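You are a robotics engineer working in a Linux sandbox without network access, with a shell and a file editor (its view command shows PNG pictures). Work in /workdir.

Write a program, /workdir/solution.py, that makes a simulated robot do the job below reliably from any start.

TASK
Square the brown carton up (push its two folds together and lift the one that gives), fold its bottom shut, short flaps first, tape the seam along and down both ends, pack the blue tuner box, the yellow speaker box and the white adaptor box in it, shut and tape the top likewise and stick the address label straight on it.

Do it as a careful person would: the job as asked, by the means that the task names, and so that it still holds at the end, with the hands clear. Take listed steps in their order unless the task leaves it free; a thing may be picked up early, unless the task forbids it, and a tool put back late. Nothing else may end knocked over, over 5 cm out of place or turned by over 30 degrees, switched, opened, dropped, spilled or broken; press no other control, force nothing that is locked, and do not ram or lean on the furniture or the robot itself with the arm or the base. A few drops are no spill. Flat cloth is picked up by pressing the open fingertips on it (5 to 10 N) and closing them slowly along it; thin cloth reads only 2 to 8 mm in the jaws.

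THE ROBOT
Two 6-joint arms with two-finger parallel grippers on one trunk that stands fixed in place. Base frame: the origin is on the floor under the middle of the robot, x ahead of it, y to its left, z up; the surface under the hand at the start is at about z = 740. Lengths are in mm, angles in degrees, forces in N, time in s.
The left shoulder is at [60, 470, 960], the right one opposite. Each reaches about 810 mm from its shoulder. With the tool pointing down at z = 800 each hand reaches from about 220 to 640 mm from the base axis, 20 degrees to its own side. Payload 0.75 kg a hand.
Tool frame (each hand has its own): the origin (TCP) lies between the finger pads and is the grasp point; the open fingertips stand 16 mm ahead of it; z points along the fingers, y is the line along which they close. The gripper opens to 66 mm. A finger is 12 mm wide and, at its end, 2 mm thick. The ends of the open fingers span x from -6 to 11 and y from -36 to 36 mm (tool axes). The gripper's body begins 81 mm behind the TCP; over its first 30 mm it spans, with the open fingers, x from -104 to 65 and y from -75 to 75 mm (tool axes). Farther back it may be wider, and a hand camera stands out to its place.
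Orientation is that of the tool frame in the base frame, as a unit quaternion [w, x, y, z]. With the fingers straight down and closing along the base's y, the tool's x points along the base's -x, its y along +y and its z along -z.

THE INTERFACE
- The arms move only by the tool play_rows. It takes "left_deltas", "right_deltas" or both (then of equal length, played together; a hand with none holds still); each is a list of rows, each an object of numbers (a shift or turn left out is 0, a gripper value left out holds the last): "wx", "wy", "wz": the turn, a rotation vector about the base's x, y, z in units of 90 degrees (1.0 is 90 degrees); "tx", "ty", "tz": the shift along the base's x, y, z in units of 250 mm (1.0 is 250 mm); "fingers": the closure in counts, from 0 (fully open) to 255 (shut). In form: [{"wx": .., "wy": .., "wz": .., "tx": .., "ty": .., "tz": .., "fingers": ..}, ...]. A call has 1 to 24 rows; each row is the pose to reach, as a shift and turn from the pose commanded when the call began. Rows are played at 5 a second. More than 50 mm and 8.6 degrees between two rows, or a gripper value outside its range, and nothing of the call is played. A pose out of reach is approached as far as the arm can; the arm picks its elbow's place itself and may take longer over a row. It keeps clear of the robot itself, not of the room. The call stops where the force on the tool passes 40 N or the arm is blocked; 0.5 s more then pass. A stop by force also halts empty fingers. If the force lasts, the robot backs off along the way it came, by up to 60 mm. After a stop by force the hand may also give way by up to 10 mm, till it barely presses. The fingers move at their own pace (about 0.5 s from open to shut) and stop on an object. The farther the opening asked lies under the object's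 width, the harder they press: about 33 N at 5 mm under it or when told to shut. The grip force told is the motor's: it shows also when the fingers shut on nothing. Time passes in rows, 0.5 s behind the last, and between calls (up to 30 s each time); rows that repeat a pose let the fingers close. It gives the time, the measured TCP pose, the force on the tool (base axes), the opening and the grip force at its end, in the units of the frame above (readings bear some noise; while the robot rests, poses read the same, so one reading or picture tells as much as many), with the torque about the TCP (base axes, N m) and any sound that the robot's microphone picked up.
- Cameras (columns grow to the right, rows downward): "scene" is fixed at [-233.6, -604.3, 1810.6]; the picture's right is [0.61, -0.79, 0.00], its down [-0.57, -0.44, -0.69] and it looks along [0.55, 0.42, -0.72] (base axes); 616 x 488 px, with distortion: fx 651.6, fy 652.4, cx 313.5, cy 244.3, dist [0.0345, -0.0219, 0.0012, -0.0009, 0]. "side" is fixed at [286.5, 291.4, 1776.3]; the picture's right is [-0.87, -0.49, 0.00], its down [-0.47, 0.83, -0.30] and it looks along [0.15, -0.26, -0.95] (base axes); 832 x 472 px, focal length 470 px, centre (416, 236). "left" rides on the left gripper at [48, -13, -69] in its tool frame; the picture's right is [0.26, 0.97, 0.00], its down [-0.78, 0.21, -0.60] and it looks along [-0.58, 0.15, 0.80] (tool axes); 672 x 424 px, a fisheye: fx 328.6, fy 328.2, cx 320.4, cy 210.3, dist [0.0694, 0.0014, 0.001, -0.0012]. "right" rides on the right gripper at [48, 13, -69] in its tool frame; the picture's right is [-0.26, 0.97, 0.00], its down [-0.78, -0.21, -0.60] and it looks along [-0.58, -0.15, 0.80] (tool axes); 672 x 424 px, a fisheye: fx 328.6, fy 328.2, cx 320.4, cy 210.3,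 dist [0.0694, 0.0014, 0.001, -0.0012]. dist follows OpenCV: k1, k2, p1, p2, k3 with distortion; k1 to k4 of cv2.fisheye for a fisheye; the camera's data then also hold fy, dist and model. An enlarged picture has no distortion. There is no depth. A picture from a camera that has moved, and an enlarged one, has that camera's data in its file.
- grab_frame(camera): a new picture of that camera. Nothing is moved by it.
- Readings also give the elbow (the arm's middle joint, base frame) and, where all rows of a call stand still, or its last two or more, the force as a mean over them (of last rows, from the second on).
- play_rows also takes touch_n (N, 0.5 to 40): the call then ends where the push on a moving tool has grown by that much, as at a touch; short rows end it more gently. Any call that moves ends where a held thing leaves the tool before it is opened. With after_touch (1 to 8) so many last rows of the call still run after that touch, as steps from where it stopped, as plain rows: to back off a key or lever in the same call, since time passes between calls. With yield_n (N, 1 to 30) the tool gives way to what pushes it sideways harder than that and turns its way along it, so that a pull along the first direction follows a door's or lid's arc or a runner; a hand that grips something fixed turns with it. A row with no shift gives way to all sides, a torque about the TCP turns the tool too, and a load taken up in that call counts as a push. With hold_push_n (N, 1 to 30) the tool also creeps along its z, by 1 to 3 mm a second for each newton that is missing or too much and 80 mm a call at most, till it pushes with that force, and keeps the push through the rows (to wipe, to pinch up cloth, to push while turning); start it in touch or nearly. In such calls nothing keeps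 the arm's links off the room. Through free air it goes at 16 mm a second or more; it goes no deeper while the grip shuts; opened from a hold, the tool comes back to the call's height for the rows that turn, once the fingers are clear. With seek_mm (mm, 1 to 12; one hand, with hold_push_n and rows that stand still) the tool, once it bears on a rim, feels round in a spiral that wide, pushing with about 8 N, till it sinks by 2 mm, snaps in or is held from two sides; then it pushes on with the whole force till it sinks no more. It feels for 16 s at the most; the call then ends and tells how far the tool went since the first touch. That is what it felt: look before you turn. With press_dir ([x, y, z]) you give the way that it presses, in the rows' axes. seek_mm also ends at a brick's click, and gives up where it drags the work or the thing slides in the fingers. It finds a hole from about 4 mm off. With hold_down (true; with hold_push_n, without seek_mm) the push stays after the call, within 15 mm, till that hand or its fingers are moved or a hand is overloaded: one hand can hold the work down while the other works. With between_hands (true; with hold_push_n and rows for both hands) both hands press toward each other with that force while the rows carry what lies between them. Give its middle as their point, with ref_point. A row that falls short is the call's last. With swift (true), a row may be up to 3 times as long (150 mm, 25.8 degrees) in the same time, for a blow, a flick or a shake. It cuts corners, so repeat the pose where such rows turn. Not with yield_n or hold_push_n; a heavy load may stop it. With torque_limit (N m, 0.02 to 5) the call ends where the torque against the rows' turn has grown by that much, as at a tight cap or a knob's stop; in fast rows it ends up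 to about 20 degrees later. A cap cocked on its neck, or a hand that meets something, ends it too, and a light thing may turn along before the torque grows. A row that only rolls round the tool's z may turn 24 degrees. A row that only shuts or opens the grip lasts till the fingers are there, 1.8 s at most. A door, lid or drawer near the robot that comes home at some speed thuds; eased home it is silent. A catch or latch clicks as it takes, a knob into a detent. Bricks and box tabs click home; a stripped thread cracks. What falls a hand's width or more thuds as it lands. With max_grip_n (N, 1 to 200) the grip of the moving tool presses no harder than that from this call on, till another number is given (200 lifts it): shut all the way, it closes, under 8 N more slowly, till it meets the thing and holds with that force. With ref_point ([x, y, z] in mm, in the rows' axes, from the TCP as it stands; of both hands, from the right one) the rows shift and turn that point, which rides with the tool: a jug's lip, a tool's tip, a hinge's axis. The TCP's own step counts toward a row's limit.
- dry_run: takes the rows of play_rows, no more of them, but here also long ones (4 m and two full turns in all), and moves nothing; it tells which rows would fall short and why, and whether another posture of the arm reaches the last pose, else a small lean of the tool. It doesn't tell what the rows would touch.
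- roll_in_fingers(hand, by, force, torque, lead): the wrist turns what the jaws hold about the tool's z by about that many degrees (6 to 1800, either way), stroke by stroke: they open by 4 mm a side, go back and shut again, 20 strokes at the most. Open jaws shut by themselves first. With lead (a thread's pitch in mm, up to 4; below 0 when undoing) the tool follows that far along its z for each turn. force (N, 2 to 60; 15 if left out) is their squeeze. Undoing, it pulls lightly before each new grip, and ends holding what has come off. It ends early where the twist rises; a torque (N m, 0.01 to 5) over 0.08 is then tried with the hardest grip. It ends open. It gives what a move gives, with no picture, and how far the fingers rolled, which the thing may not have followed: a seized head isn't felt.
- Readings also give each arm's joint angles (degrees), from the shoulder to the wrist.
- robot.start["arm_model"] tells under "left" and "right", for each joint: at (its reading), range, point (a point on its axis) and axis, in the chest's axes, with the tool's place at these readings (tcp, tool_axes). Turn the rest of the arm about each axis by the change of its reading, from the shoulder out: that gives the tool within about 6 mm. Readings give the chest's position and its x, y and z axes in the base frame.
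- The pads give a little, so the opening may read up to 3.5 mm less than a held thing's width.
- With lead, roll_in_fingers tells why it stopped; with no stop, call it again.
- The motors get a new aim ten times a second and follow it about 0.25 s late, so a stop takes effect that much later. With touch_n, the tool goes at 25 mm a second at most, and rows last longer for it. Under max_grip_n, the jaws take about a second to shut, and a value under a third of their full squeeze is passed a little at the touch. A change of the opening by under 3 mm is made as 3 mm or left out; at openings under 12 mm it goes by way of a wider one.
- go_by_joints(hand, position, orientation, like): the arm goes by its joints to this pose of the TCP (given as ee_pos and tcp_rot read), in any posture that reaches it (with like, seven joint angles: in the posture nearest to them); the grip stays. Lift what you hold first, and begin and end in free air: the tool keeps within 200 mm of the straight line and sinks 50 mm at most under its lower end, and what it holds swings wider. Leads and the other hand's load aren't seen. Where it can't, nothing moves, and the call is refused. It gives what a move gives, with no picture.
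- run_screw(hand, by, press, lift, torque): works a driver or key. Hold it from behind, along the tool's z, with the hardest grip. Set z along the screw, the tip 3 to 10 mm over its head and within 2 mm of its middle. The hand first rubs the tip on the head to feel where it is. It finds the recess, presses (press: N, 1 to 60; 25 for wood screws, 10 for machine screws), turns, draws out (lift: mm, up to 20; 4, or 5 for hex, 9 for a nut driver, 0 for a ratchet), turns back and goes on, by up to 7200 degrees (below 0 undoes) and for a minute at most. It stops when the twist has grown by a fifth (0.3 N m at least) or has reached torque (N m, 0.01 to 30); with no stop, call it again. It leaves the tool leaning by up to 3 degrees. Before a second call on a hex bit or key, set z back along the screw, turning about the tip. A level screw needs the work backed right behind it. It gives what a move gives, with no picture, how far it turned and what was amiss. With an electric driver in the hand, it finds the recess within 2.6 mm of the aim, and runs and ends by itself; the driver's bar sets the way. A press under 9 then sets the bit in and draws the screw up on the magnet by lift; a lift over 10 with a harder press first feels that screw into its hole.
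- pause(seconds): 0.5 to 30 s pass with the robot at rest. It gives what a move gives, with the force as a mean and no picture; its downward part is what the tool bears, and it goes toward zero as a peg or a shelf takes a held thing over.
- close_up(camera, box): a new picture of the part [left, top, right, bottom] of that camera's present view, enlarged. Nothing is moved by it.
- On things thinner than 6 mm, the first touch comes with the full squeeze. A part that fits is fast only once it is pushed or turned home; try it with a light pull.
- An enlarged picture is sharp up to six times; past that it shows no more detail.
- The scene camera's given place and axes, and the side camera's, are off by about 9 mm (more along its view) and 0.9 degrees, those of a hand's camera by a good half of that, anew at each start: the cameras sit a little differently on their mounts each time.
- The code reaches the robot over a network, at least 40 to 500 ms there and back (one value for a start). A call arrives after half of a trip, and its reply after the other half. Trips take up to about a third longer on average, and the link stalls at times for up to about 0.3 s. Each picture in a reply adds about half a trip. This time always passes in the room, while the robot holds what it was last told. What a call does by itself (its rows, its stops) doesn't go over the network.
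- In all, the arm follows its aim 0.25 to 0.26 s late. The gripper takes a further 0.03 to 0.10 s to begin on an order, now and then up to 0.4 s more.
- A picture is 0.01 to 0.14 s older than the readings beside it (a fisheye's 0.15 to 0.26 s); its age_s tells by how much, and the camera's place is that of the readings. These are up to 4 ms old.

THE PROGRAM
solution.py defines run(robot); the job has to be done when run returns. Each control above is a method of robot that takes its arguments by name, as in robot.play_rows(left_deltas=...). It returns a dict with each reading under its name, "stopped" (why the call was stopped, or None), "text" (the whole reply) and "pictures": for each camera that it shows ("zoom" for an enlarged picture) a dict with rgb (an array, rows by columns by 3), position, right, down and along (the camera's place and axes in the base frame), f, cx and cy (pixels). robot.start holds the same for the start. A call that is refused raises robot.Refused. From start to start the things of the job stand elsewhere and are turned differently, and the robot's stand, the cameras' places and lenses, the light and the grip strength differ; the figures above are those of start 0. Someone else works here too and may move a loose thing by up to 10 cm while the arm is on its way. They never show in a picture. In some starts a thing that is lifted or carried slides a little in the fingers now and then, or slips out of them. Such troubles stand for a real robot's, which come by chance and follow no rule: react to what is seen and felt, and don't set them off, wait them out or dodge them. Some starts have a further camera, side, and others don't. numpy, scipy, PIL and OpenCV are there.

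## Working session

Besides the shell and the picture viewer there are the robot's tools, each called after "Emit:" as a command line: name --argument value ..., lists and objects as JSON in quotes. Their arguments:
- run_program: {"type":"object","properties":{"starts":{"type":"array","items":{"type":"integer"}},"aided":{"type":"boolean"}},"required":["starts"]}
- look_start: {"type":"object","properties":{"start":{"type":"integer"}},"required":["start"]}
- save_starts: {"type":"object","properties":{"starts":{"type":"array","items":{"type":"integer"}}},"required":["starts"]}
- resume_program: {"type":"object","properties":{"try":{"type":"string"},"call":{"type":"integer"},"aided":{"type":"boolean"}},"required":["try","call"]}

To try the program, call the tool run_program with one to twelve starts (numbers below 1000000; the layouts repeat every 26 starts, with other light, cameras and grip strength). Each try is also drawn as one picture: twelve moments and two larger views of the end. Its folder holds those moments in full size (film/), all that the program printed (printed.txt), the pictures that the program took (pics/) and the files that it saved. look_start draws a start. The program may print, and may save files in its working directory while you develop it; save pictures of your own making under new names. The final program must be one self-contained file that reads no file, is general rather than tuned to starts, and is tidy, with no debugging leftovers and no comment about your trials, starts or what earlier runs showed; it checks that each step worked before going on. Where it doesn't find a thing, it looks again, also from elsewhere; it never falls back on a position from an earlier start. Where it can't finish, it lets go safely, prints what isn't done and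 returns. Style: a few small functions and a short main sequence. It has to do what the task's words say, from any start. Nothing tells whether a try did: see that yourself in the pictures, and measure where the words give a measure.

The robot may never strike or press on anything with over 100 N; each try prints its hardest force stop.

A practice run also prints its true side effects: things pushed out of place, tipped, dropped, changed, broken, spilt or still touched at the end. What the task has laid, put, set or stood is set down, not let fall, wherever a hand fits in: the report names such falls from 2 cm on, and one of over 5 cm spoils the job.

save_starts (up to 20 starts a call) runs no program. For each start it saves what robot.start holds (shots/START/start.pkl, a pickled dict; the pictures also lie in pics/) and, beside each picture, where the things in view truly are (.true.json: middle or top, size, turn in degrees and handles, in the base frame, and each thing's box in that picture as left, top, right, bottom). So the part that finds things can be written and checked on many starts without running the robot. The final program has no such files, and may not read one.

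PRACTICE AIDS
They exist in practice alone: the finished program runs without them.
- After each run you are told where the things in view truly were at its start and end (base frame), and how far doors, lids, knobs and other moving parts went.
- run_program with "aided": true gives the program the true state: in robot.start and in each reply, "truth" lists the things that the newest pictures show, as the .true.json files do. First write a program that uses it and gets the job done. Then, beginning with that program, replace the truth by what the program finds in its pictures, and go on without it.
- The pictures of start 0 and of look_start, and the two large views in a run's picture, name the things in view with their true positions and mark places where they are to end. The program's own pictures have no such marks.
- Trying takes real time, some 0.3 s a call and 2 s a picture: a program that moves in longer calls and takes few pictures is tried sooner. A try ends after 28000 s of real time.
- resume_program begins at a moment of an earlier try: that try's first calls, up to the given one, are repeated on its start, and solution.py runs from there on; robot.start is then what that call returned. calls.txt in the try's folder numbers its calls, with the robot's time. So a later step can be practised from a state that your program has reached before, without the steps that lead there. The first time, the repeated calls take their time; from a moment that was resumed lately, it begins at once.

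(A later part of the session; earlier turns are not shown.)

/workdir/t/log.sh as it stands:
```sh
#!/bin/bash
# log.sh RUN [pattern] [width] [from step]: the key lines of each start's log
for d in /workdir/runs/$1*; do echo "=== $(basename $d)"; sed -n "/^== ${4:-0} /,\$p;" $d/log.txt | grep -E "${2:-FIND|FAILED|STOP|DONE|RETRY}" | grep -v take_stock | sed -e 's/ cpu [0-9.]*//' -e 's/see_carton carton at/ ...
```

Emit:
run_program --starts '[54,41,44,27,29,30,32,33,37,38]' --aided true

```text
start 54: the program ran to its end; ended at 1329 s after 573 calls; force stops 0; side effects: none; picture: runs/073_start54/film.png
truly, at the start (base frame, mm): brown carton middle [410.0, 59.0, 743.0], turned -84.0 degrees; blue tuner box middle [584.0, 369.0, 768.0], turned -91.0 degrees; brown carton inside top [366.0, 56.0, 830.0], turned -84.0 degrees; yellow speaker box middle [490.0, 377.0, 766.0], turned -94.0 degrees; white adaptor box middle [390.0, 385.0, 772.0], turned -98.0 degrees; address label middle [589.0, -297.0, 823.0], turned -106.0 degrees; brown carton back bottom flap middle [333.0, -119.0, 756.0], turned to 0.0 degrees (shut 90.0, open 0.0); brown carton back wall middle [427.0, -110.0, 755.0], turned to 178.0 degrees (shut 90.0, open 0.0); brown carton right bottom flap middle [340.0, -154.0, 749.0], turned to -0.0 degrees (shut 90.0, open 0.0); brown carton front bottom flap middle [317.0, 50.0, 744.0], turned to -0.0 degrees (shut 90.0, open 0.0); brown carton left bottom flap middle [317.0, 86.0, 750.0], turned to 0.0 degrees (shut 90.0, open 0.0); brown carton back top flap middle [520.0, -101.0, 755.0], turned to 0.0 degrees (shut 90.0, open 0.0); brown carton left wall middle [407.0, 94.0, 750.0], turned to 2.0 degrees (shut 90.0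, open 0.0); brown carton front top flap middle [504.0, 68.0, 743.0], turned to 0.2 degrees (shut 90.0, open 0.0); brown carton left top flap middle [496.0, 103.0, 749.0], turned to 0.1 degrees (shut 90.0, open 0.0); order board middle [480.0, 377.0, 744.0], turned -95.0 degrees
truly, at the end (base frame, mm): brown carton middle [437.0, 65.0, 792.0], turned -31.0 degrees; blue tuner box middle [358.0, 34.0, 767.0], turned -132.0 degrees; brown carton inside top [392.0, -9.0, 748.0], turned -31.0 degrees; yellow speaker box middle [358.0, 41.0, 805.0], turned -139.0 degrees; white adaptor box middle [406.0, -14.0, 769.0], turned -120.0 degrees; address label middle [368.0, -47.0, 845.0], turned 60.0 degrees; brown carton left top flap middle [328.0, 31.0, 839.0], turned to 89.9 degrees (shut 90.0, open 0.0); brown carton front top flap middle [414.0, 28.0, 843.0], turned to 90.2 degrees (shut 90.0, open 0.0); brown carton back top flap middle [375.0, -50.0, 843.0], turned to 90.2 degrees (shut 90.0, open 0.0); brown carton left wall middle [290.0, 52.0, 792.0], turned to 87.8 degrees (shut 90.0, open 0.0); brown carton back wall middle [352.0, -87.0, 792.0], turned to 92.2 degrees (shut 90.0, open 0.0); brown carton right top flap middle [461.0, -53.0, 837.0], turned to 92.9 degrees (shut 90.0, open 0.0); brown carton left bottom flap middle [328.0, 31.0, 745.0], turned to 89.7 degrees (shut 90.0, open 0.0)
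truly, parts that move: brown carton back bottom flap turns from 90 (shut) to 0 (open) degrees: 0 at the start, -9 to 90.3 on the way, 90 at the end; brown carton back wall turns from 90 (shut) to 0 (open) degrees: 178 at the start, 45 to 178 on the way, 92.2 at the end; brown carton right bottom flap turns from 90 (shut) to 0 (open) degrees: -0 at the start, -0 to 163.6 on the way, 89.7 at the end; brown carton front bottom flap turns from 90 (shut) to 0 (open) degrees: -0 at the start, -2.6 to 90.3 on the way, 90 at the end; brown carton left bottom flap turns from 90 (shut) to 0 (open) degrees: 0 at the start, 0 to 161.3 on the way, 89.7 at the end; brown carton back top flap turns from 90 (shut) to 0 (open) degrees: 0 at the start, -1.8 to 90.3 on the way, 90.2 at the end; brown carton left wall turns from 90 (shut) to 0 (open) degrees: 2 at the start, 2 to 135 on the way, 87.8 at the end; brown carton front top flap turns from 90 (shut) to 0 (open) degrees: 0.2 at the start, -1.4 to 90.3 on the way, 90.2 at the end

start 41: the program ran to its end; ended at 1391 s after 572 calls; force stops 0; side effects: none; picture: runs/073_start41/film.png
truly, at the start (base frame, mm): brown carton middle [472.0, -36.0, 742.0], turned -75.0 degrees; blue tuner box middle [584.0, 227.0, 768.0], turned -91.0 degrees; brown carton inside top [429.0, -47.0, 829.0], turned -75.0 degrees; yellow speaker box middle [490.0, 234.0, 766.0], turned -94.0 degrees; white adaptor box middle [390.0, 242.0, 772.0], turned -97.0 degrees; address label middle [537.0, -415.0, 823.0], turned -90.0 degrees; brown carton front bottom flap middle [381.0, -60.0, 743.0], turned to -0.1 degrees (shut 90.0, open 0.0); brown carton left bottom flap middle [376.0, -25.0, 749.0], turned to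 0.1 degrees (shut 90.0, open 0.0); brown carton left wall middle [463.0, -2.0, 749.0], turned to 2.0 degrees (shut 90.0, open 0.0); brown carton back bottom flap middle [425.0, -224.0, 753.0], turned to -0.4 degrees (shut 90.0, open 0.0); order board middle [480.0, 235.0, 744.0], turned -94.0 degrees; brown carton right bottom flap middle [438.0, -257.0, 746.0], turned to 0.7 degrees (shut 90.0, open 0.0); brown carton back wall middle [516.0, -200.0, 752.0], turned to 178.0 degrees (shut 90.0, open 0.0); brown carton left top flap middle [550.0, 21.0, 749.0], turned to 0.1 degrees (shut 90.0, open 0.0); brown carton right wall middle [525.0, -234.0, 746.0], turned to 2.0 degrees (shut 90.0, open 0.0); brown carton front top flap middle [562.0, -12.0, 742.0], turned to 0.2 degrees (shut 90.0, open 0.0)
truly, at the end (base frame, mm): brown carton middle [454.0, 39.0, 792.0], turned -35.0 degrees; blue tuner box middle [364.0, -7.0, 767.0], turned 53.0 degrees; brown carton inside top [405.0, -32.0, 748.0], turned -35.0 degrees; yellow speaker box middle [356.0, 0.0, 805.0], turned -128.0 degrees; white adaptor box middle [412.0, -42.0, 767.0], turned -123.0 degrees; address label middle [373.0, -70.0, 845.0], turned 58.0 degrees; brown carton left top flap middle [343.0, 12.0, 839.0], turned to 89.9 degrees (shut 90.0, open 0.0); brown carton front top flap middle [430.0, 4.0, 843.0], turned to 90.2 degrees (shut 90.0, open 0.0); brown carton back top flap middle [385.0, -71.0, 843.0], turned to 90.2 degrees (shut 90.0, open 0.0); brown carton left wall middle [307.0, 36.0, 792.0], turned to 88.1 degrees (shut 90.0, open 0.0); brown carton right top flap middle [471.0, -79.0, 837.0], turned to 92.3 degrees (shut 90.0, open 0.0); brown carton back wall middle [360.0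, -107.0, 792.0], turned to 91.9 degrees (shut 90.0, open 0.0); brown carton left bottom flap middle [343.0, 12.0, 745.0], turned to 89.7 degrees (shut 90.0, open 0.0); brown carton front bottom flap middle [430.0, 4.0, 742.0], turned to 90.0 degrees (shut 90.0, open 0.0)
truly, parts that move: brown carton front bottom flap turns from 90 (shut) to 0 (open) degrees: -0.1 at the start, -2.5 to 90.4 on the way, 90 at the end; brown carton left bottom flap turns from 90 (shut) to 0 (open) degrees: 0.1 at the start, 0 to 163.4 on the way, 89.7 at the end; brown carton left wall turns from 90 (shut) to 0 (open) degrees: 2 at the start, 2 to 135 on the way, 88.1 at the end; brown carton back bottom flap turns from 90 (shut) to 0 (open) degrees: -0.4 at the start, -10.8 to 90.4 on the way, 90 at the end; brown carton right bottom flap turns from 90 (shut) to 0 (open) degrees: 0.7 at the start, -0.2 to 164.8 on the way, 89.8 at the end; brown carton back wall turns from 90 (shut) to 0 (open) degrees: 178 at the start, 45 to 178 on the way, 91.9 at the end; brown carton left top flap turns from 90 (shut) to 0 (open) degrees: 0.1 at the start, -1.2 to 100.7 on the way, 89.9 at the end; brown carton right wall turns from 90 (shut) to 0 (open) degrees: 2 at the start, 2 to 135 on the way, 88.1 at the end

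start 44: the program ran to its end; ended at 1017 s after 441 calls; force stops 0; side effects: none; picture: runs/073_start44/film.png
truly, at the start (base frame, mm): brown carton middle [428.0, 117.0, 747.0], turned -66.0 degrees; blue tuner box middle [550.0, 379.0, 768.0], turned -92.0 degrees; brown carton inside top [387.0, 98.0, 833.0], turned -66.0 degrees; yellow speaker box middle [456.0, 389.0, 766.0], turned -96.0 degrees; white adaptor box middle [356.0, 399.0, 772.0], turned -99.0 degrees; address label middle [516.0, -260.0, 823.0], turned -93.0 degrees; order board middle [446.0, 390.0, 744.0], turned -96.0 degrees; brown carton back bottom flap middle [410.0, -77.0, 755.0], turned to -0.8 degrees (shut 90.0, open 0.0); brown carton front bottom flap middle [342.0, 79.0, 746.0], turned to 0.0 degrees (shut 90.0, open 0.0); brown carton left bottom flap middle [332.0, 113.0, 753.0], turned to 0.0 degrees (shut 90.0, open 0.0); brown carton right bottom flap middle [428.0, -107.0, 748.0], turned to 1.1 degrees (shut 90.0, open 0.0); brown carton left top flap middle [496.0, 185.0, 755.0], turned to -0.3 degrees (shut 90.0, open 0.0); brown carton back wall middle [496.0, -39.0, 755.0], turned to 178.0 degrees (shut 90.0, open 0.0); brown carton left wall middle [414.0, 149.0, 754.0], turned to 2.0 degrees (shut 90.0, open 0.0); brown carton right wall middle [511.0, -71.0, 748.0], turned to 2.0 degrees (shut 90.0, open 0.0); brown carton front top flap middle [514.0, 154.0, 748.0], turned to 0.7 degrees (shut 90.0, open 0.0)
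truly, at the end (base frame, mm): brown carton middle [478.0, -7.0, 792.0], turned -90.0 degrees; blue tuner box middle [390.0, 51.0, 767.0], turned -178.0 degrees; brown carton inside top [391.0, -7.0, 748.0], turned -90.0 degrees; yellow speaker box middle [456.0, 389.0, 766.0], turned -95.0 degrees; white adaptor box middle [357.0, 399.0, 772.0], turned -99.0 degrees; address label middle [516.0, -260.0, 823.0], turned -93.0 degrees; brown carton right top flap middle [392.0, -132.0, 882.0], turned to 1.1 degrees (shut 90.0, open 0.0); brown carton back top flap middle [305.0, -14.0, 886.0], turned to 0.4 degrees (shut 90.0, open 0.0); brown carton right wall middle [392.0, -132.0, 792.0], turned to 87.8 degrees (shut 90.0, open 0.0); brown carton front top flap middle [477.0, -7.0, 886.0], turned to 0.7 degrees (shut 90.0, open 0.0); brown carton left top flap middle [390.0, 112.0, 882.0], turned to -1.2 degrees (shut 90.0, open 0.0); brown carton back wall middle [305.0, -14.0, 792.0], turned to 92.2 degrees (shut 90.0, open 0.0); order board middle [446.0, 390.0, 744.0], turned -96.0 degrees; brown carton right bottom flap middle [390.0, -89.0, 746.0], turned to 90.2 degrees (shut 90.0, open 0.0); brown carton left wall middle [390.0, 111.0, 792.0], turned to 87.8 degrees (shut 90.0, open 0.0); brown carton back bottom flap middle [348.0, -14.0, 742.0], turned to 90.3 degrees (shut 90.0, open 0.0)
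truly, parts that move: brown carton back bottom flap turns from 90 (shut) to 0 (open) degrees: -0.8 at the start, -10.7 to 90.4 on the way, 90.3 at the end; brown carton front bottom flap turns from 90 (shut) to 0 (open) degrees: 0 at the start, -2.6 to 90.4 on the way, 90.2 at the end; brown carton left bottom flap turns from 90 (shut) to 0 (open) degrees: 0 at the start, -0.1 to 164.4 on the way, 90 at the end; brown carton right bottom flap turns from 90 (shut) to 0 (open) degrees: 1.1 at the start, 0.8 to 165.5 on the way, 90.2 at the end; brown carton left top flap turns from 90 (shut) to 0 (open) degrees: -0.3 at the start, -4.8 to -0.3 on the way, -1.2 at the end; brown carton back wall turns from 90 (shut) to 0 (open) degrees: 178 at the start, 45 to 178 on the way, 92.2 at the end; brown carton left wall turns from 90 (shut) to 0 (open) degrees: 2 at the start, 2 to 135 on the way, 87.8 at the end; brown carton right wall turns from 90 (shut) to 0 (open) degrees: 2 at the start, 2 to 135 on the way, 87.8 at the end
pack again: the blue tuner box is not in the fingers
pack again: the blue tuner box has been moved
pack again: the yellow speaker box is not to be found
failed in pack Trouble('the yellow speaker box is not to be found')

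start 27: the program ran to its end; ended at 1306 s after 555 calls; force stops 0; side effects: none; picture: runs/073_start27/film.png
truly, at the start (base frame, mm): brown carton middle [467.0, 125.0, 742.0], turned -90.0 degrees; blue tuner box middle [572.0, 380.0, 768.0], turned -86.0 degrees; brown carton inside top [422.0, 125.0, 829.0], turned -90.0 degrees; yellow speaker box middle [477.0, 380.0, 766.0], turned -90.0 degrees; white adaptor box middle [377.0, 380.0, 772.0], turned -93.0 degrees; address label middle [537.0, -265.0, 823.0], turned -90.0 degrees; brown carton back bottom flap middle [373.0, -45.0, 752.0], turned to 0.1 degrees (shut 90.0, open 0.0); brown carton back wall middle [467.0, -45.0, 752.0], turned to 178.0 degrees (shut 90.0, open 0.0); brown carton front bottom flap middle [373.0, 125.0, 742.0], turned to -0.0 degrees (shut 90.0, open 0.0); brown carton left bottom flap middle [377.0, 160.0, 749.0], turned to 0.1 degrees (shut 90.0, open 0.0); brown carton back top flap middle [561.0, -45.0, 752.0], turned to 0.1 degrees (shut 90.0, open 0.0); order board middle [467.0, 380.0, 744.0], turned -90.0 degrees; brown carton left wall middle [467.0, 160.0, 749.0], turned to 2.0 degrees (shut 90.0, open 0.0); brown carton front top flap middle [561.0, 125.0, 742.0], turned to -0.0 degrees (shut 90.0, open 0.0); label feeder middle [563.0, -265.0, 785.0], turned -90.0 degrees; brown carton left top flap middle [557.0, 160.0, 749.0], turned to 0.1 degrees (shut 90.0, open 0.0)
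truly, at the end (base frame, mm): brown carton middle [451.0, 36.0, 792.0], turned -33.0 degrees; blue tuner box middle [358.0, -9.0, 767.0], turned 55.0 degrees; yellow speaker box middle [352.0, -2.0, 805.0], turned 54.0 degrees; white adaptor box middle [411.0, -44.0, 767.0], turned -121.0 degrees; address label middle [376.0, -72.0, 845.0], turned 58.0 degrees; brown carton left top flap middle [340.0, 7.0, 839.0], turned to 89.9 degrees (shut 90.0, open 0.0); brown carton front top flap middle [427.0, 0.0, 843.0], turned to 90.2 degrees (shut 90.0, open 0.0); brown carton back top flap middle [384.0, -76.0, 843.0], turned to 90.2 degrees (shut 90.0, open 0.0); brown carton left wall middle [303.0, 29.0, 792.0], turned to 88.0 degrees (shut 90.0, open 0.0); brown carton back wall middle [360.0, -112.0, 792.0], turned to 92.0 degrees (shut 90.0, open 0.0); brown carton right top flap middle [470.0, -82.0, 839.0], turned to 90.2 degrees (shut 90.0, open 0.0); brown carton left bottom flap middle [340.0, 7.0, 745.0], turned to 89.7 degrees (shut 90.0, open 0.0)
truly, parts that move: brown carton back bottom flap turns from 90 (shut) to 0 (open) degrees: 0.1 at the start, -10.4 to 90.3 on the way, 90 at the end; brown carton back wall turns from 90 (shut) to 0 (open) degrees: 178 at the start, 45 to 178 on the way, 92 at the end; brown carton front bottom flap turns from 90 (shut) to 0 (open) degrees: -0 at the start, -2.8 to 90.4 on the way, 90 at the end; brown carton left bottom flap turns from 90 (shut) to 0 (open) degrees: 0.1 at the start, 0.1 to 165 on the way, 89.7 at the end; brown carton back top flap turns from 90 (shut) to 0 (open) degrees: 0.1 at the start, -2.3 to 90.3 on the way, 90.2 at the end; brown carton left wall turns from 90 (shut) to 0 (open)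 degrees: 2 at the start, 2 to 135 on the way, 88 at the end; brown carton front top flap turns from 90 (shut) to 0 (open) degrees: -0 at the start, -0.2 to 90.3 on the way, 90.2 at the end; brown carton left top flap turns from 90 (shut) to 0 (open) degrees: 0.1 at the start, -1.2 to 100.4 on the way, 89.9 at the end

start 29: the program ran to its end; ended at 1456 s after 624 calls; force stops 0; side effects: none; picture: runs/073_start29/film.png
truly, at the start (base frame, mm): brown carton middle [452.0, 1.0, 743.0], turned -78.0 degrees; blue tuner box middle [570.0, 303.0, 768.0], turned -82.0 degrees; brown carton inside top [409.0, -7.0, 830.0], turned -78.0 degrees; yellow speaker box middle [475.0, 296.0, 766.0], turned -86.0 degrees; white adaptor box middle [376.0, 289.0, 772.0], turned -89.0 degrees; address label middle [545.0, -349.0, 823.0], turned -93.0 degrees; brown carton front bottom flap middle [360.0, -18.0, 743.0], turned to -0.1 degrees (shut 90.0, open 0.0); brown carton left bottom flap middle [357.0, 17.0, 750.0], turned to 0.1 degrees (shut 90.0, open 0.0); brown carton back bottom flap middle [395.0, -184.0, 754.0], turned to -0.0 degrees (shut 90.0, open 0.0); brown carton left wall middle [445.0, 36.0, 749.0], turned to 2.0 degrees (shut 90.0, open 0.0); brown carton right bottom flap middle [406.0, -218.0, 748.0], turned to 0.4 degrees (shut 90.0, open 0.0); brown carton back wall middle [487.0, -165.0, 754.0], turned to 178.0 degrees (shut 90.0, open 0.0); brown carton right wall middle [494.0, -200.0, 747.0], turned to 2.0 degrees (shut 90.0, open 0.0); brown carton front top flap middle [544.0, 20.0, 743.0], turned to 0.2 degrees (shut 90.0, open 0.0); brown carton left top flap middle [533.0, 54.0, 749.0], turned to 0.1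 degrees (shut 90.0, open 0.0); brown carton back top flap middle [579.0, -146.0, 753.0], turned to 0.0 degrees (shut 90.0, open 0.0)
truly, at the end (base frame, mm): brown carton middle [440.0, 49.0, 792.0], turned -33.0 degrees; blue tuner box middle [348.0, 7.0, 767.0], turned 56.0 degrees; brown carton inside top [393.0, -24.0, 748.0], turned -33.0 degrees; yellow speaker box middle [339.0, 13.0, 805.0], turned 52.0 degrees; white adaptor box middle [403.0, -30.0, 767.0], turned 59.0 degrees; address label middle [362.0, -59.0, 845.0], turned 59.0 degrees; brown carton left top flap middle [330.0, 19.0, 839.0], turned to 89.9 degrees (shut 90.0, open 0.0); brown carton front top flap middle [417.0, 13.0, 843.0], turned to 90.2 degrees (shut 90.0, open 0.0); brown carton left wall middle [293.0, 41.0, 792.0], turned to 87.8 degrees (shut 90.0, open 0.0); brown carton back top flap middle [374.0, -64.0, 843.0], turned to 90.2 degrees (shut 90.0, open 0.0); brown carton right top flap middle [460.0, -70.0, 838.0], turned to 91.9 degrees (shut 90.0, open 0.0); brown carton back wall middle [350.0, -100.0, 792.0], turned to 92.2 degrees (shut 90.0, open 0.0); brown carton left bottom flap middle [330.0, 19.0, 745.0], turned to 89.7 degrees (shut 90.0, open 0.0); brown carton front bottom flap middle [417.0, 13.0, 742.0], turned to 90.0 degrees (shut 90.0, open 0.0)
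truly, parts that move: brown carton front bottom flap turns from 90 (shut) to 0 (open) degrees: -0.1 at the start, -2.5 to 90.4 on the way, 90 at the end; brown carton left bottom flap turns from 90 (shut) to 0 (open) degrees: 0.1 at the start, 0.1 to 164.8 on the way, 89.7 at the end; brown carton back bottom flap turns from 90 (shut) to 0 (open) degrees: -0 at the start, -8.8 to 90.4 on the way, 90 at the end; brown carton left wall turns from 90 (shut) to 0 (open) degrees: 2 at the start, 2 to 135 on the way, 87.8 at the end; brown carton right bottom flap turns from 90 (shut) to 0 (open) degrees: 0.4 at the start, 0.4 to 166.5 on the way, 89.9 at the end; brown carton back wall turns from 90 (shut) to 0 (open) degrees: 178 at the start, 45 to 178 on the way, 92.2 at the end; brown carton right wall turns from 90 (shut) to 0 (open) degrees: 2 at the start, 2 to 135 on the way, 87.8 at the end; brown carton front top flap turns from 90 (shut) to 0 (open) degrees: 0.2 at the start, -1.5 to 90.3 on the way, 90.2 at the end
pack again: stopped in row 6 (left hand): the held thing left the tool; the commanded pose is now the measured one
pack again: stopped in row 8 (left hand): the held thing left the tool; the commanded pose is now the measured one
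pack again: stopped in row 9 (left hand): the held thing left the tool; the commanded pose is now the measured one

start 30: the program ran to its end; ended at 1322 s after 572 calls; force stops 0; side effects: none; picture: runs/073_start30/film.png
truly, at the start (base frame, mm): brown carton middle [458.0, -10.0, 743.0], turned -92.0 degrees; blue tuner box middle [468.0, 311.0, 768.0], turned 90.0 degrees; brown carton inside top [413.0, -7.0, 829.0], turned -92.0 degrees; yellow speaker box middle [563.0, 305.0, 766.0], turned 86.0 degrees; white adaptor box middle [663.0, 298.0, 772.0], turned 83.0 degrees; address label middle [537.0, -365.0, 823.0], turned -90.0 degrees; brown carton front bottom flap middle [364.0, -6.0, 742.0], turned to -0.1 degrees (shut 90.0, open 0.0); brown carton left bottom flap middle [369.0, 29.0, 749.0], turned to 0.1 degrees (shut 90.0, open 0.0); brown carton back bottom flap middle [357.0, -176.0, 753.0], turned to 0.0 degrees (shut 90.0, open 0.0); brown carton right bottom flap middle [360.0, -211.0, 747.0], turned to -0.0 degrees (shut 90.0, open 0.0); brown carton left wall middle [459.0, 25.0, 749.0], turned to 2.0 degrees (shut 90.0, open 0.0); brown carton back wall middle [451.0, -179.0, 753.0], turned to 178.0 degrees (shut 90.0, open 0.0); brown carton right wall middle [449.0, -215.0, 747.0], turned to 2.0 degrees (shut 90.0, open 0.0); brown carton left top flap middle [549.0, 22.0, 749.0], turned to 0.1 degrees (shut 90.0, open 0.0); brown carton front top flap middle [551.0, -13.0, 742.0], turned to -0.1 degrees (shut 90.0, open 0.0); brown carton back top flap middle [545.0, -183.0, 753.0], turned to 0.0 degrees (shut 90.0, open 0.0)
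truly, at the end (base frame, mm): brown carton middle [450.0, 39.0, 792.0], turned -35.0 degrees; blue tuner box middle [355.0, -3.0, 767.0], turned -123.0 degrees; brown carton inside top [401.0, -32.0, 748.0], turned -35.0 degrees; yellow speaker box middle [344.0, 3.0, 805.0], turned 53.0 degrees; white adaptor box middle [412.0, -43.0, 769.0], turned -125.0 degrees; address label middle [367.0, -67.0, 845.0], turned 56.0 degrees; brown carton left top flap middle [338.0, 12.0, 839.0], turned to 89.9 degrees (shut 90.0, open 0.0); brown carton front top flap middle [425.0, 4.0, 843.0], turned to 90.2 degrees (shut 90.0, open 0.0); brown carton back top flap middle [380.0, -71.0, 843.0], turned to 90.2 degrees (shut 90.0, open 0.0); brown carton left wall middle [302.0, 36.0, 792.0], turned to 88.4 degrees (shut 90.0, open 0.0); brown carton back wall middle [355.0, -106.0, 792.0], turned to 91.6 degrees (shut 90.0, open 0.0); brown carton right top flap middle [467.0, -79.0, 839.0], turned to 89.9 degrees (shut 90.0, open 0.0); brown carton left bottom flap middle [338.0, 12.0, 745.0], turned to 89.7 degrees (shut 90.0, open 0.0); brown carton right wall middle [503.0, -102.0, 792.0], turned to 88.4 degrees (shut 90.0, open 0.0); brown carton front bottom flap middle [425.0, 4.0, 742.0], turned to 90.0 degrees (shut 90.0, open 0.0)
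truly, parts that move: brown carton front bottom flap turns from 90 (shut) to 0 (open) degrees: -0.1 at the start, -2.4 to 90.4 on the way, 90 at the end; brown carton left bottom flap turns from 90 (shut) to 0 (open) degrees: 0.1 at the start, -0.3 to 164.3 on the way, 89.7 at the end; brown carton back bottom flap turns from 90 (shut) to 0 (open) degrees: 0 at the start, -10.9 to 90.5 on the way, 90 at the end; brown carton right bottom flap turns from 90 (shut) to 0 (open) degrees: -0 at the start, -0 to 164.9 on the way, 89.7 at the end; brown carton left wall turns from 90 (shut) to 0 (open) degrees: 2 at the start, 2 to 135 on the way, 88.4 at the end; brown carton back wall turns from 90 (shut) to 0 (open) degrees: 178 at the start, 45 to 178 on the way, 91.6 at the end; brown carton right wall turns from 90 (shut) to 0 (open) degrees: 2 at the start, 2 to 135 on the way, 88.4 at the end; brown carton left top flap turns from 90 (shut) to 0 (open) degrees: 0.1 at the start, -1.3 to 97.6 on the way, 89.9 at the end

start 32: the program ran to its end; ended at 1379 s after 570 calls; force stops 0; side effects: none; picture: runs/073_start32/film.png
truly, at the start (base frame, mm): brown carton middle [454.0, 100.0, 743.0], turned -85.0 degrees; blue tuner box middle [653.0, 377.0, 768.0], turned -87.0 degrees; brown carton inside top [410.0, 97.0, 829.0], turned -85.0 degrees; yellow speaker box middle [558.0, 377.0, 766.0], turned -90.0 degrees; white adaptor box middle [458.0, 378.0, 772.0], turned -93.0 degrees; address label middle [528.0, -251.0, 823.0], turned -89.0 degrees; brown carton back bottom flap middle [377.0, -78.0, 754.0], turned to 0.0 degrees (shut 90.0, open 0.0); brown carton back wall middle [470.0, -69.0, 753.0], turned to 178.0 degrees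 (shut 90.0, open 0.0); brown carton front bottom flap middle [361.0, 92.0, 743.0], turned to -0.0 degrees (shut 90.0, open 0.0); brown carton left bottom flap middle [361.0, 127.0, 749.0], turned to 0.1 degrees (shut 90.0, open 0.0); brown carton left wall middle [451.0, 135.0, 749.0], turned to 2.0 degrees (shut 90.0, open 0.0); brown carton back top flap middle [564.0, -60.0, 753.0], turned to 0.0 degrees (shut 90.0, open 0.0); brown carton front top flap middle [548.0, 109.0, 742.0], turned to 0.1 degrees (shut 90.0, open 0.0); order board middle [548.0, 377.0, 744.0], turned -90.0 degrees; brown carton left top flap middle [540.0, 144.0, 749.0], turned to 0.1 degrees (shut 90.0, open 0.0); label feeder middle [554.0, -250.0, 785.0], turned -89.0 degrees
truly, at the end (base frame, mm): brown carton middle [451.0, 43.0, 792.0], turned -34.0 degrees; blue tuner box middle [362.0, -1.0, 767.0], turned 58.0 degrees; yellow speaker box middle [350.0, 4.0, 805.0], turned -124.0 degrees; white adaptor box middle [413.0, -37.0, 767.0], turned -121.0 degrees; address label middle [375.0, -65.0, 845.0], turned 56.0 degrees; brown carton left top flap middle [341.0, 14.0, 839.0], turned to 89.9 degrees (shut 90.0, open 0.0); brown carton front top flap middle [427.0, 7.0, 843.0], turned to 90.2 degrees (shut 90.0, open 0.0); brown carton back top flap middle [385.0, -69.0, 843.0], turned to 90.2 degrees (shut 90.0, open 0.0); brown carton left wall middle [304.0, 36.0, 792.0], turned to 87.7 degrees (shut 90.0, open 0.0); brown carton back wall middle [361.0, -105.0, 792.0], turned to 92.3 degrees (shut 90.0, open 0.0); brown carton right top flap middle [471.0, -76.0, 839.0], turned to 89.9 degrees (shut 90.0, open 0.0); brown carton left bottom flap middle [341.0, 14.0, 745.0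], turned to 89.7 degrees (shut 90.0, open 0.0)
truly, parts that move: brown carton back bottom flap turns from 90 (shut) to 0 (open) degrees: 0 at the start, -10.7 to 90.4 on the way, 90 at the end; brown carton back wall turns from 90 (shut) to 0 (open) degrees: 178 at the start, 45 to 178 on the way, 92.3 at the end; brown carton front bottom flap turns from 90 (shut) to 0 (open) degrees: -0 at the start, -2.7 to 90.4 on the way, 90 at the end; brown carton left bottom flap turns from 90 (shut) to 0 (open) degrees: 0.1 at the start, 0 to 163 on the way, 89.7 at the end; brown carton left wall turns from 90 (shut) to 0 (open) degrees: 2 at the start, 2 to 135 on the way, 87.7 at the end; brown carton back top flap turns from 90 (shut) to 0 (open) degrees: 0 at the start, -1.7 to 90.3 on the way, 90.2 at the end; brown carton front top flap turns from 90 (shut) to 0 (open) degrees: 0.1 at the start, -1.5 to 90.3 on the way, 90.2 at the end; brown carton left top flap turns from 90 (shut) to 0 (open) degrees: 0.1 at the start, -1.2 to 101 on the way, 89.9 at the end

start 33: the program ran to its end; ended at 1319 s after 591 calls; force stops 0; side effects: none; picture: runs/073_start33/film.png
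truly, at the start (base frame, mm): brown carton middle [391.0, 70.0, 742.0], turned -90.0 degrees; blue tuner box middle [547.0, 318.0, 768.0], turned -86.0 degrees; brown carton inside top [346.0, 70.0, 829.0], turned -90.0 degrees; yellow speaker box middle [452.0, 317.0, 766.0], turned -89.0 degrees; white adaptor box middle [352.0, 316.0, 772.0], turned -92.0 degrees; address label middle [513.0, -354.0, 823.0], turned -95.0 degrees; brown carton back wall middle [391.0, -100.0, 752.0], turned to 178.0 degrees (shut 90.0, open 0.0); brown carton back bottom flap middle [298.0, -100.0, 752.0], turned to 0.1 degrees (shut 90.0, open 0.0); brown carton back top flap middle [485.0, -99.0, 752.0], turned to 0.1 degrees (shut 90.0, open 0.0); brown carton front bottom flap middle [297.0, 69.0, 742.0], turned to -0.0 degrees (shut 90.0, open 0.0); brown carton left wall middle [390.0, 105.0, 749.0], turned to 2.0 degrees (shut 90.0, open 0.0); brown carton left bottom flap middle [300.0, 105.0, 749.0], turned to 0.1 degrees (shut 90.0, open 0.0); brown carton front top flap middle [484.0, 70.0, 742.0], turned to -0.0 degrees (shut 90.0, open 0.0); order board middle [442.0, 317.0, 744.0], turned -89.0 degrees; brown carton left top flap middle [480.0, 106.0, 749.0], turned to 0.1 degrees (shut 90.0, open 0.0); label feeder middle [539.0, -356.0, 785.0], turned -95.0 degrees
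truly, at the end (base frame, mm): brown carton middle [451.0, 43.0, 792.0], turned -34.0 degrees; blue tuner box middle [357.0, 4.0, 767.0], turned 55.0 degrees; brown carton inside top [403.0, -29.0, 748.0], turned -34.0 degrees; yellow speaker box middle [350.0, 11.0, 805.0], turned 52.0 degrees; white adaptor box middle [410.0, -37.0, 767.0], turned -123.0 degrees; address label middle [374.0, -68.0, 845.0], turned 57.0 degrees; brown carton left top flap middle [341.0, 15.0, 839.0], turned to 89.9 degrees (shut 90.0, open 0.0); brown carton front top flap middle [427.0, 8.0, 843.0], turned to 90.2 degrees (shut 90.0, open 0.0); brown carton back top flap middle [383.0, -68.0, 843.0], turned to 90.2 degrees (shut 90.0, open 0.0); brown carton left wall middle [304.0, 38.0, 792.0], turned to 87.8 degrees (shut 90.0, open 0.0); brown carton back wall middle [359.0, -104.0, 792.0], turned to 92.2 degrees (shut 90.0, open 0.0); brown carton right top flap middle [469.0, -76.0, 839.0], turned to 89.9 degrees (shut 90.0, open 0.0); brown carton left bottom flap middle [341.0, 15.0, 745.0], turned to 89.7 degrees (shut 90.0, open 0.0)
truly, parts that move: brown carton back wall turns from 90 (shut) to 0 (open) degrees: 178 at the start, 45 to 178 on the way, 92.2 at the end; brown carton back bottom flap turns from 90 (shut) to 0 (open) degrees: 0.1 at the start, -9.7 to 90.4 on the way, 90 at the end; brown carton back top flap turns from 90 (shut) to 0 (open) degrees: 0.1 at the start, -2.1 to 90.3 on the way, 90.2 at the end; brown carton front bottom flap turns from 90 (shut) to 0 (open) degrees: -0 at the start, -2.6 to 90.4 on the way, 90 at the end; brown carton left wall turns from 90 (shut) to 0 (open) degrees: 2 at the start, 2 to 135 on the way, 87.8 at the end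; brown carton left bottom flap turns from 90 (shut) to 0 (open) degrees: 0.1 at the start, 0.1 to 167.9 on the way, 89.7 at the end; brown carton front top flap turns from 90 (shut) to 0 (open) degrees: -0 at the start, -0.6 to 90.3 on the way, 90.2 at the end; brown carton left top flap turns from 90 (shut) to 0 (open) degrees: 0.1 at the start, -1.5 to 97.9 on the way, 89.9 at the end
pack again: stopped in row 4 (left hand): the held thing left the tool; the commanded pose is now the measured one

start 37: the program ran to its end; ended at 1279 s after 588 calls; force stops 0; side effects: none; picture: runs/073_start37/film.png
truly, at the start (base frame, mm): blue tuner box middle [486.0, 402.0, 768.0], turned 94.0 degrees; brown carton inside top [424.0, 120.0, 829.0], turned -86.0 degrees; yellow speaker box middle [581.0, 404.0, 766.0], turned 91.0 degrees; white adaptor box middle [681.0, 405.0, 772.0], turned 88.0 degrees; address label middle [587.0, -265.0, 823.0], turned -90.0 degrees; brown carton back bottom flap middle [386.0, -53.0, 752.0], turned to 0.1 degrees (shut 90.0, open 0.0); brown carton right bottom flap middle [392.0, -88.0, 745.0], turned to -0.1 degrees (shut 90.0, open 0.0); brown carton front bottom flap middle [375.0, 116.0, 742.0], turned to -0.0 degrees (shut 90.0, open 0.0); brown carton left bottom flap middle [376.0, 151.0, 749.0], turned to 0.1 degrees (shut 90.0, open 0.0); brown carton back wall middle [480.0, -47.0, 752.0], turned to 178.0 degrees (shut 90.0, open 0.0); brown carton left wall middle [466.0, 158.0, 749.0], turned to 2.0 degrees (shut 90.0, open 0.0); brown carton right wall middle [482.0, -82.0, 745.0], turned to 2.0 degrees (shut 90.0, open 0.0); brown carton left top flap middle [556.0, 164.0, 749.0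], turned to 0.1 degrees (shut 90.0, open 0.0); brown carton front top flap middle [562.0, 129.0, 742.0], turned to -0.0 degrees (shut 90.0, open 0.0); brown carton back top flap middle [573.0, -41.0, 752.0], turned to 0.1 degrees (shut 90.0, open 0.0); brown carton right top flap middle [572.0, -76.0, 745.0], turned to -0.1 degrees (shut 90.0, open 0.0)
truly, at the end (base frame, mm): brown carton middle [444.0, 43.0, 792.0], turned -33.0 degrees; blue tuner box middle [357.0, 2.0, 767.0], turned -120.0 degrees; brown carton inside top [397.0, -30.0, 748.0], turned -33.0 degrees; yellow speaker box middle [345.0, 4.0, 805.0], turned -121.0 degrees; white adaptor box middle [413.0, -39.0, 770.0], turned -123.0 degrees; address label middle [368.0, -70.0, 845.0], turned 57.0 degrees; brown carton left top flap middle [334.0, 13.0, 839.0], turned to 90.0 degrees (shut 90.0, open 0.0); brown carton front top flap middle [421.0, 7.0, 843.0], turned to 90.2 degrees (shut 90.0, open 0.0); brown carton back top flap middle [379.0, -70.0, 843.0], turned to 90.2 degrees (shut 90.0, open 0.0); brown carton left wall middle [297.0, 35.0, 792.0], turned to 87.7 degrees (shut 90.0, open 0.0); brown carton back wall middle [355.0, -106.0, 792.0], turned to 92.3 degrees (shut 90.0, open 0.0); brown carton right top flap middle [465.0, -75.0, 838.0], turned to 91.0 degrees (shut 90.0, open 0.0); brown carton left bottom flap middle [334.0, 13.0, 745.0], turned to 89.7 degrees (shut 90.0, open 0.0); brown carton front bottom flap middle [421.0, 7.0, 742.0], turned to 90.0 degrees (shut 90.0, open 0.0)
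truly, parts that move: brown carton back bottom flap turns from 90 (shut) to 0 (open) degrees: 0.1 at the start, -9.3 to 90.4 on the way, 90 at the end; brown carton right bottom flap turns from 90 (shut) to 0 (open) degrees: -0.1 at the start, -0.1 to 166.8 on the way, 89.7 at the end; brown carton front bottom flap turns from 90 (shut) to 0 (open) degrees: -0 at the start, -2.6 to 90.4 on the way, 90 at the end; brown carton left bottom flap turns from 90 (shut) to 0 (open) degrees: 0.1 at the start, 0.1 to 164.4 on the way, 89.7 at the end; brown carton back wall turns from 90 (shut) to 0 (open) degrees: 178 at the start, 45 to 178 on the way, 92.3 at the end; brown carton left wall turns from 90 (shut) to 0 (open) degrees: 2 at the start, 2 to 135 on the way, 87.7 at the end; brown carton right wall turns from 90 (shut) to 0 (open) degrees: 2 at the start, 2 to 135 on the way, 87.7 at the end; brown carton left top flap turns from 90 (shut) to 0 (open) degrees: 0.1 at the start, -1 to 97.2 on the way, 90 at the end
pack again: stopped in row 9 (left hand): the held thing left the tool; the commanded pose is now the measured one

start 38: the program ran to its end; ended at 1470 s after 574 calls; force stops 0; side effects: none; picture: runs/073_start38/film.png
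truly, at the start (base frame, mm): brown carton middle [427.0, 61.0, 742.0], turned -91.0 degrees; blue tuner box middle [596.0, 368.0, 768.0], turned -76.0 degrees; brown carton inside top [382.0, 62.0, 829.0], turned -91.0 degrees; yellow speaker box middle [503.0, 351.0, 766.0], turned -79.0 degrees; white adaptor box middle [405.0, 334.0, 772.0], turned -83.0 degrees; address label middle [555.0, -300.0, 823.0], turned -89.0 degrees; brown carton left bottom flap middle [338.0, 97.0, 749.0], turned to 0.1 degrees (shut 90.0, open 0.0); brown carton left wall middle [427.0, 96.0, 749.0], turned to 2.0 degrees (shut 90.0, open 0.0); order board middle [493.0, 350.0, 744.0], turned -80.0 degrees; brown carton back bottom flap middle [331.0, -108.0, 753.0], turned to 0.0 degrees (shut 90.0, open 0.0); brown carton front bottom flap middle [333.0, 62.0, 742.0], turned to 0.1 degrees (shut 90.0, open 0.0); brown carton left top flap middle [517.0, 95.0, 749.0], turned to 0.1 degrees (shut 90.0, open 0.0); brown carton back wall middle [425.0, -109.0, 753.0], turned to 178.0 degrees (shut 90.0, open 0.0); brown carton front top flap middle [521.0, 60.0, 742.0], turned to -0.0 degrees (shut 90.0, open 0.0); brown carton back top flap middle [518.0, -110.0, 753.0], turned to 0.0 degrees (shut 90.0, open 0.0)
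truly, at the end (base frame, mm): brown carton middle [443.0, 36.0, 792.0], turned -34.0 degrees; blue tuner box middle [351.0, -7.0, 767.0], turned 55.0 degrees; brown carton inside top [394.0, -36.0, 748.0], turned -34.0 degrees; yellow speaker box middle [344.0, -1.0, 808.0], turned -128.0 degrees; white adaptor box middle [403.0, -44.0, 767.0], turned 59.0 degrees; address label middle [371.0, -73.0, 845.0], turned 57.0 degrees; brown carton left top flap middle [333.0, 8.0, 839.0], turned to 89.9 degrees (shut 90.0, open 0.0); brown carton front top flap middle [419.0, 0.0, 843.0], turned to 90.2 degrees (shut 90.0, open 0.0); brown carton back top flap middle [375.0, -75.0, 843.0], turned to 90.2 degrees (shut 90.0, open 0.0); brown carton left wall middle [296.0, 31.0, 792.0], turned to 87.8 degrees (shut 90.0, open 0.0); brown carton back wall middle [351.0, -111.0, 792.0], turned to 92.2 degrees (shut 90.0, open 0.0); brown carton right top flap middle [461.0, -83.0, 835.0], turned to 94.9 degrees (shut 90.0, open 0.0); brown carton left bottom flap middle [333.0, 8.0, 745.0], turned to 89.7 degrees (shut 90.0, open 0.0)
truly, parts that move: brown carton left bottom flap turns from 90 (shut) to 0 (open) degrees: 0.1 at the start, -0.1 to 166 on the way, 89.7 at the end; brown carton left wall turns from 90 (shut) to 0 (open) degrees: 2 at the start, 2 to 135 on the way, 87.8 at the end; brown carton back bottom flap turns from 90 (shut) to 0 (open) degrees: 0 at the start, -10.3 to 90.4 on the way, 90 at the end; brown carton front bottom flap turns from 90 (shut) to 0 (open) degrees: 0.1 at the start, -2.5 to 90.4 on the way, 90 at the end; brown carton left top flap turns from 90 (shut) to 0 (open) degrees: 0.1 at the start, -1.3 to 97 on the way, 89.9 at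 the end; brown carton back wall turns from 90 (shut) to 0 (open) degrees: 178 at the start, 45 to 178 on the way, 92.2 at the end; brown carton front top flap turns from 90 (shut) to 0 (open) degrees: -0 at the start, -1.8 to 90.3 on the way, 90.2 at the end; brown carton back top flap turns from 90 (shut) to 0 (open) degrees: 0 at the start, -1.2 to 90.4 on the way, 90.2 at the end
pack again: the yellow speaker box is not in the fingers
```

```bash
cd /workdir; for s in 44 29; do bash t/log.sh 073_start$s "FIND|RETRY|STOP|take_box/grip|FAILED" 185 10 | sed '/== 11/,$d' | grep -v "carton at\|pack/C" | sed 's/stopped in row//; s/ tilt 0//' | head -26; done; for s in 33 37 38; do bash t/log.sh 073_start$s "FIND.* box|RETRY|STOP|take_box/grip|FAILED" 185 10 | grep -B4 -A2 RETRY | sed 's/stopped in row//; s/ tilt 0//'; done
```

```text
=== 073_start44
#336 see/C [396 -10 793] yaw -0.2 mv [1 0 0][0 0 0] [92 0 2 3 0 90] f 0.83 0.84 | te [-4 -1 0] wall [88] b:- 90 90 90
#342 pack/pack_box blue tuner box at [578 373 768] yaw 84.1 mv [21 -6 0][0 0 -3] [] f 0.24 0.24 0.24 0.00 0.00 0.00 0.56 0.48 0.08 | te [-28 6 0] yaw 3.9
#344 take_box/confirm blue tuner box at [553 380 768] yaw 87.6 mv [-25 7 0][0 0 3] [] f 0.81 | te [-3 -1 0] yaw 0.4
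#350 take_box/confirm blue tuner box at [571 375 768] yaw 85.9 mv [18 -5 0][0 0 -2] [] f 0.40 0.32 0.20 0.12 0.06 0.03 0.90 | te [-21 4 0] yaw 2.1
#354 t853 take_box/grip l tip[589 397 794] e[7 -4 24][0 -3 -1] gap0.0  
#355 t854 take_box/grip l tip[588 398 794] e[7 -4 24][0 -2 -1] gap0.0  
RETRY pack again: the blue tuner box is not in the fingers
#370 pack/pack_box blue tuner box at [573 375 768] yaw 74.0 mv [-5 1 0][0 0 -10] [] f 0.28 0.20 0.24 0.16 0.16 0.08 0.64 0.64 0.28 | te [-16 7 0] yaw 13.0
#372 take_box/confirm blue tuner box at [561 383 768] yaw 86.6 mv [-12 9 0][0 0 13] [] f 0.88 | te [-4 -1 0] yaw 0.4
#378 take_box/confirm blue tuner box at [580 378 768] yaw 86.5 mv [19 -5 0][0 0 0] [] f 0.32 0.16 0.20 0.20 0.20 0.12 0.87 | te [-23 4 0] yaw 0.5
RETRY pack again: the blue tuner box has been mv
#390 pack/pack_box blue tuner box at [560 379 768] yaw 86.5 mv [-20 1 0][0 0 0] [] f 0.24 0.16 0.08 0.44 0.16 0.12 0.68 0.12 0.64 | te [-3 3 0] yaw 0.5
#398 take_box/confirm blue tuner box at [561 380 768] yaw 86.8 mv [1 1 0][0 0 0] [] f 0.36 0.20 0.36 0.12 0.03 0.00 0.00 0.00 0.00 0.60 0.08 0.40 | te [-4 2 0] yaw 0.2
#402 t942 take_box/grip l tip[562 409 770] e[0 1 0][0 0 0] gap48.5  
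#403 t943 take_box/grip l tip[562 409 770] e[0 1 0][0 0 0] gap48.5  
#424 pack/pack_box yellow speaker box at [462 389 766] yaw 83.5 mv [0 0 0][0 0 0] [] f 0.16 0.12 0.32 0.20 0.08 0.41 0.20 0.08 0.34 0.00 0.00 0.33 0.00 0.00 0.46 0.00 0.15 0.33 | te [-6
RETRY pack again: the yellow speaker box is not to be f
#440 pack/pack_box yellow speaker box at [462 389 766] yaw 83.5 mv [0 0 0][0 0 0] [] f 0.32 0.04 0.33 0.24 0.16 0.41 0.20 0.04 0.36 0.00 0.00 0.52 0.00 0.00 0.47 0.00 0.06 0.35 | te [-6
FAILED 10 pack Trouble('the yellow speaker box is not to be f') attempt:33/pack:1647/pack_box:1622/find:1842/find:866
RETRY failed in pack Trouble('the yellow speaker box is not to be f')
=== 073_start29
#330 see/C [395 -11 793] yaw -0.1 mv [0 -1 0][0 0 0] [92 2 0 3 2 90] f 0.96 0.95 | te [-9 6 0] wall [88] b:- 90 90 92
#332 pack/pack_box blue tuner box at [583 294 768] yaw -83.3 mv [0 -2 0][0 0 0] [] f 0.86 | te [-13 9 0] yaw 1.3
#334 take_box/confirm blue tuner box at [583 295 768] yaw -82.8 mv [0 2 0][0 0 1] [] f 0.97 | te [-13 8 0] yaw 0.8
#337 t808 take_box/grip l tip[589 265 770] e[3 0 0][0 0 0] gap47.8  
#338 t809 take_box/grip l tip[589 265 770] e[3 0 0][0 0 0] gap47.8  
#339 t812 pack_box/take_box l tip[589 265 817] e[2 -1 -18][0 -1 0] gap0.0  STOP  6 (left hand): the held thing left the tool
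RETRY pack again:  6 (left hand): the held thing left the tool
#349 pack/pack_box blue tuner box at [585 285 768] yaw -84.2 mv [-1 -7 0][0 0 -1] [] f 0.55 0.88 | te [-13 10 0] yaw 1.2
#351 take_box/confirm blue tuner box at [585 287 768] yaw -83.5 mv [0 2 0][0 0 1] [] f 0.81 | te [-13 8 0] yaw 0.5
#354 t838 take_box/grip l tip[590 257 771] e[2 -1 1][0 0 0] gap47.8  
#355 t839 take_box/grip l tip[590 257 771] e[2 -1 1][0 0 0] gap47.8  
#356 t842 pack_box/take_box l tip[589 256 832] e[1 -2 -3][0 -1 0] gap0.0  STOP  8 (left hand): the held thing left the tool
RETRY pack again:  8 (left hand): the held thing left the tool
#366 pack/pack_box blue tuner box at [587 273 768] yaw -85.1 mv [1 -11 0][0 0 -1] [] f 0.90 | te [-12 9 0] yaw 1.1
#368 take_box/confirm blue tuner box at [587 274 768] yaw -84.3 mv [0 2 0][0 0 1] [] f 0.85 | te [-12 8 0] yaw 0.3
#371 t868 take_box/grip l tip[592 244 772] e[2 -1 2][0 0 0] gap47.8  
#372 t870 take_box/grip l tip[592 244 771] e[3 -1 1][0 0 0] gap47.8  
#373 t873 pack_box/take_box l tip[591 244 841] e[1 -1 6][0 0 0] gap0.0  STOP  9 (left hand): the held thing left the tool
RETRY pack again:  9 (left hand): the held thing left the tool
#383 pack/pack_box blue tuner box at [588 250 768] yaw -85.4 mv [-1 -22 0][0 0 0] [] f 0.87 | te [-12 9 0] yaw 0.4
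#385 take_box/confirm blue tuner box at [587 251 768] yaw -84.8 mv [0 2 0][0 0 1] [] f 0.83 | te [-11 8 0] yaw -0.2
#388 t899 take_box/grip l tip[592 221 770] e[2 -1 0][0 0 0] gap47.7  
#389 t900 take_box/grip l tip[592 221 770] e[2 -1 0][0 0 0] gap47.7  
#401 pack/pack_box yellow speaker box at [488 288 766] yaw -86.8 mv [0 -2 0][0 0 0] [] f 0.90 | te [-13 8 0] yaw 0.8
#403 take_box/confirm yellow speaker box at [488 290 766] yaw -86.2 mv [0 1 0][0 0 1] [] f 1.00 | te [-13 6 0] yaw 0.2
#335 take_box/confirm blue tuner box at [546 314 768] yaw -86.6 mv [0 -1 0][0 0 0] [] f 0.95 | te [1 4 0] yaw 0.6
#338 t765 take_box/grip l tip[550 286 771] e[2 -1 1][0 0 0] gap47.9  
#339 t766 take_box/grip l tip[550 286 770] e[2 -1 0][0 0 0] gap47.9  
#341 t770 pack_box/travel l tip[561 283 916] e[163 -93 -279][3 33 -10] gap0.0  STOP  4 (left hand): the held thing left the tool
RETRY pack again:  4 (left hand): the held thing left the tool
#351 pack/pack_box blue tuner box at [556 278 768] yaw -88.4 mv [-4 -33 0][0 0 -2] [] f 0.49 0.72 | te [1 4 0] yaw 0.4
#353 take_box/confirm blue tuner box at [555 277 768] yaw -88.7 mv [0 -1 0][0 0 0] [] f 0.95 | te [2 5 0] yaw 0.7
#337 take_box/confirm blue tuner box at [497 399 768] yaw -86.1 mv [0 2 0][0 0 0] [] f 0.95 | te [-11 3 0] yaw 0.1
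#340 t751 take_box/grip l tip[498 369 769] e[-1 -1 -1][0 0 0] gap48.2  
#341 t753 take_box/grip l tip[498 369 769] e[-1 -1 -1][0 0 0] gap48.2  
#342 t756 pack_box/take_box l tip[500 369 837] e[1 0 2][0 0 0] gap3.8  STOP  9 (left hand): the held thing left the tool
RETRY pack again:  9 (left hand): the held thing left the tool
#352 pack/pack_box blue tuner box at [499 386 768] yaw -87.4 mv [1 -11 0][0 0 -1] [] f 0.99 | te [-11 5 0] yaw 0.4
#354 take_box/confirm blue tuner box at [499 388 768] yaw -87.1 mv [0 2 0][0 0 0] [] f 0.91 | te [-11 3 0] yaw 0.1
#334 pack/pack_box yellow speaker box at [503 356 766] yaw -79.2 mv [-3 -3 0][0 0 0] [] f 0.87 | te [0 -5 0] yaw 0.2
#336 take_box/confirm yellow speaker box at [503 357 766] yaw -79.0 mv [-1 1 0][0 0 0] [] f 1.00 | te [0 -6 0] yaw 0.0
#339 t887 take_box/grip l tip[527 333 787] e[17 5 21][0 -3 1] gap0.0  
#340 t889 take_box/grip l tip[525 332 786] e[16 4 20][0 -3 1] gap0.0  
RETRY pack again: the yellow speaker box is not in the fingers
#350 pack/pack_box yellow speaker box at [535 319 766] yaw -90.1 mv [32 -37 0][0 0 -11] [] f 0.39 0.53 0.72 | te [-2 -4 3] yaw 1.1 tilt 90
#352 take_box/confirm yellow speaker box at [534 328 766] yaw -88.1 mv [-1 9 0][0 0 2] [] f 0.60 0.60 0.59 | te [-1 -13 3] yaw -0.9 tilt 90
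```

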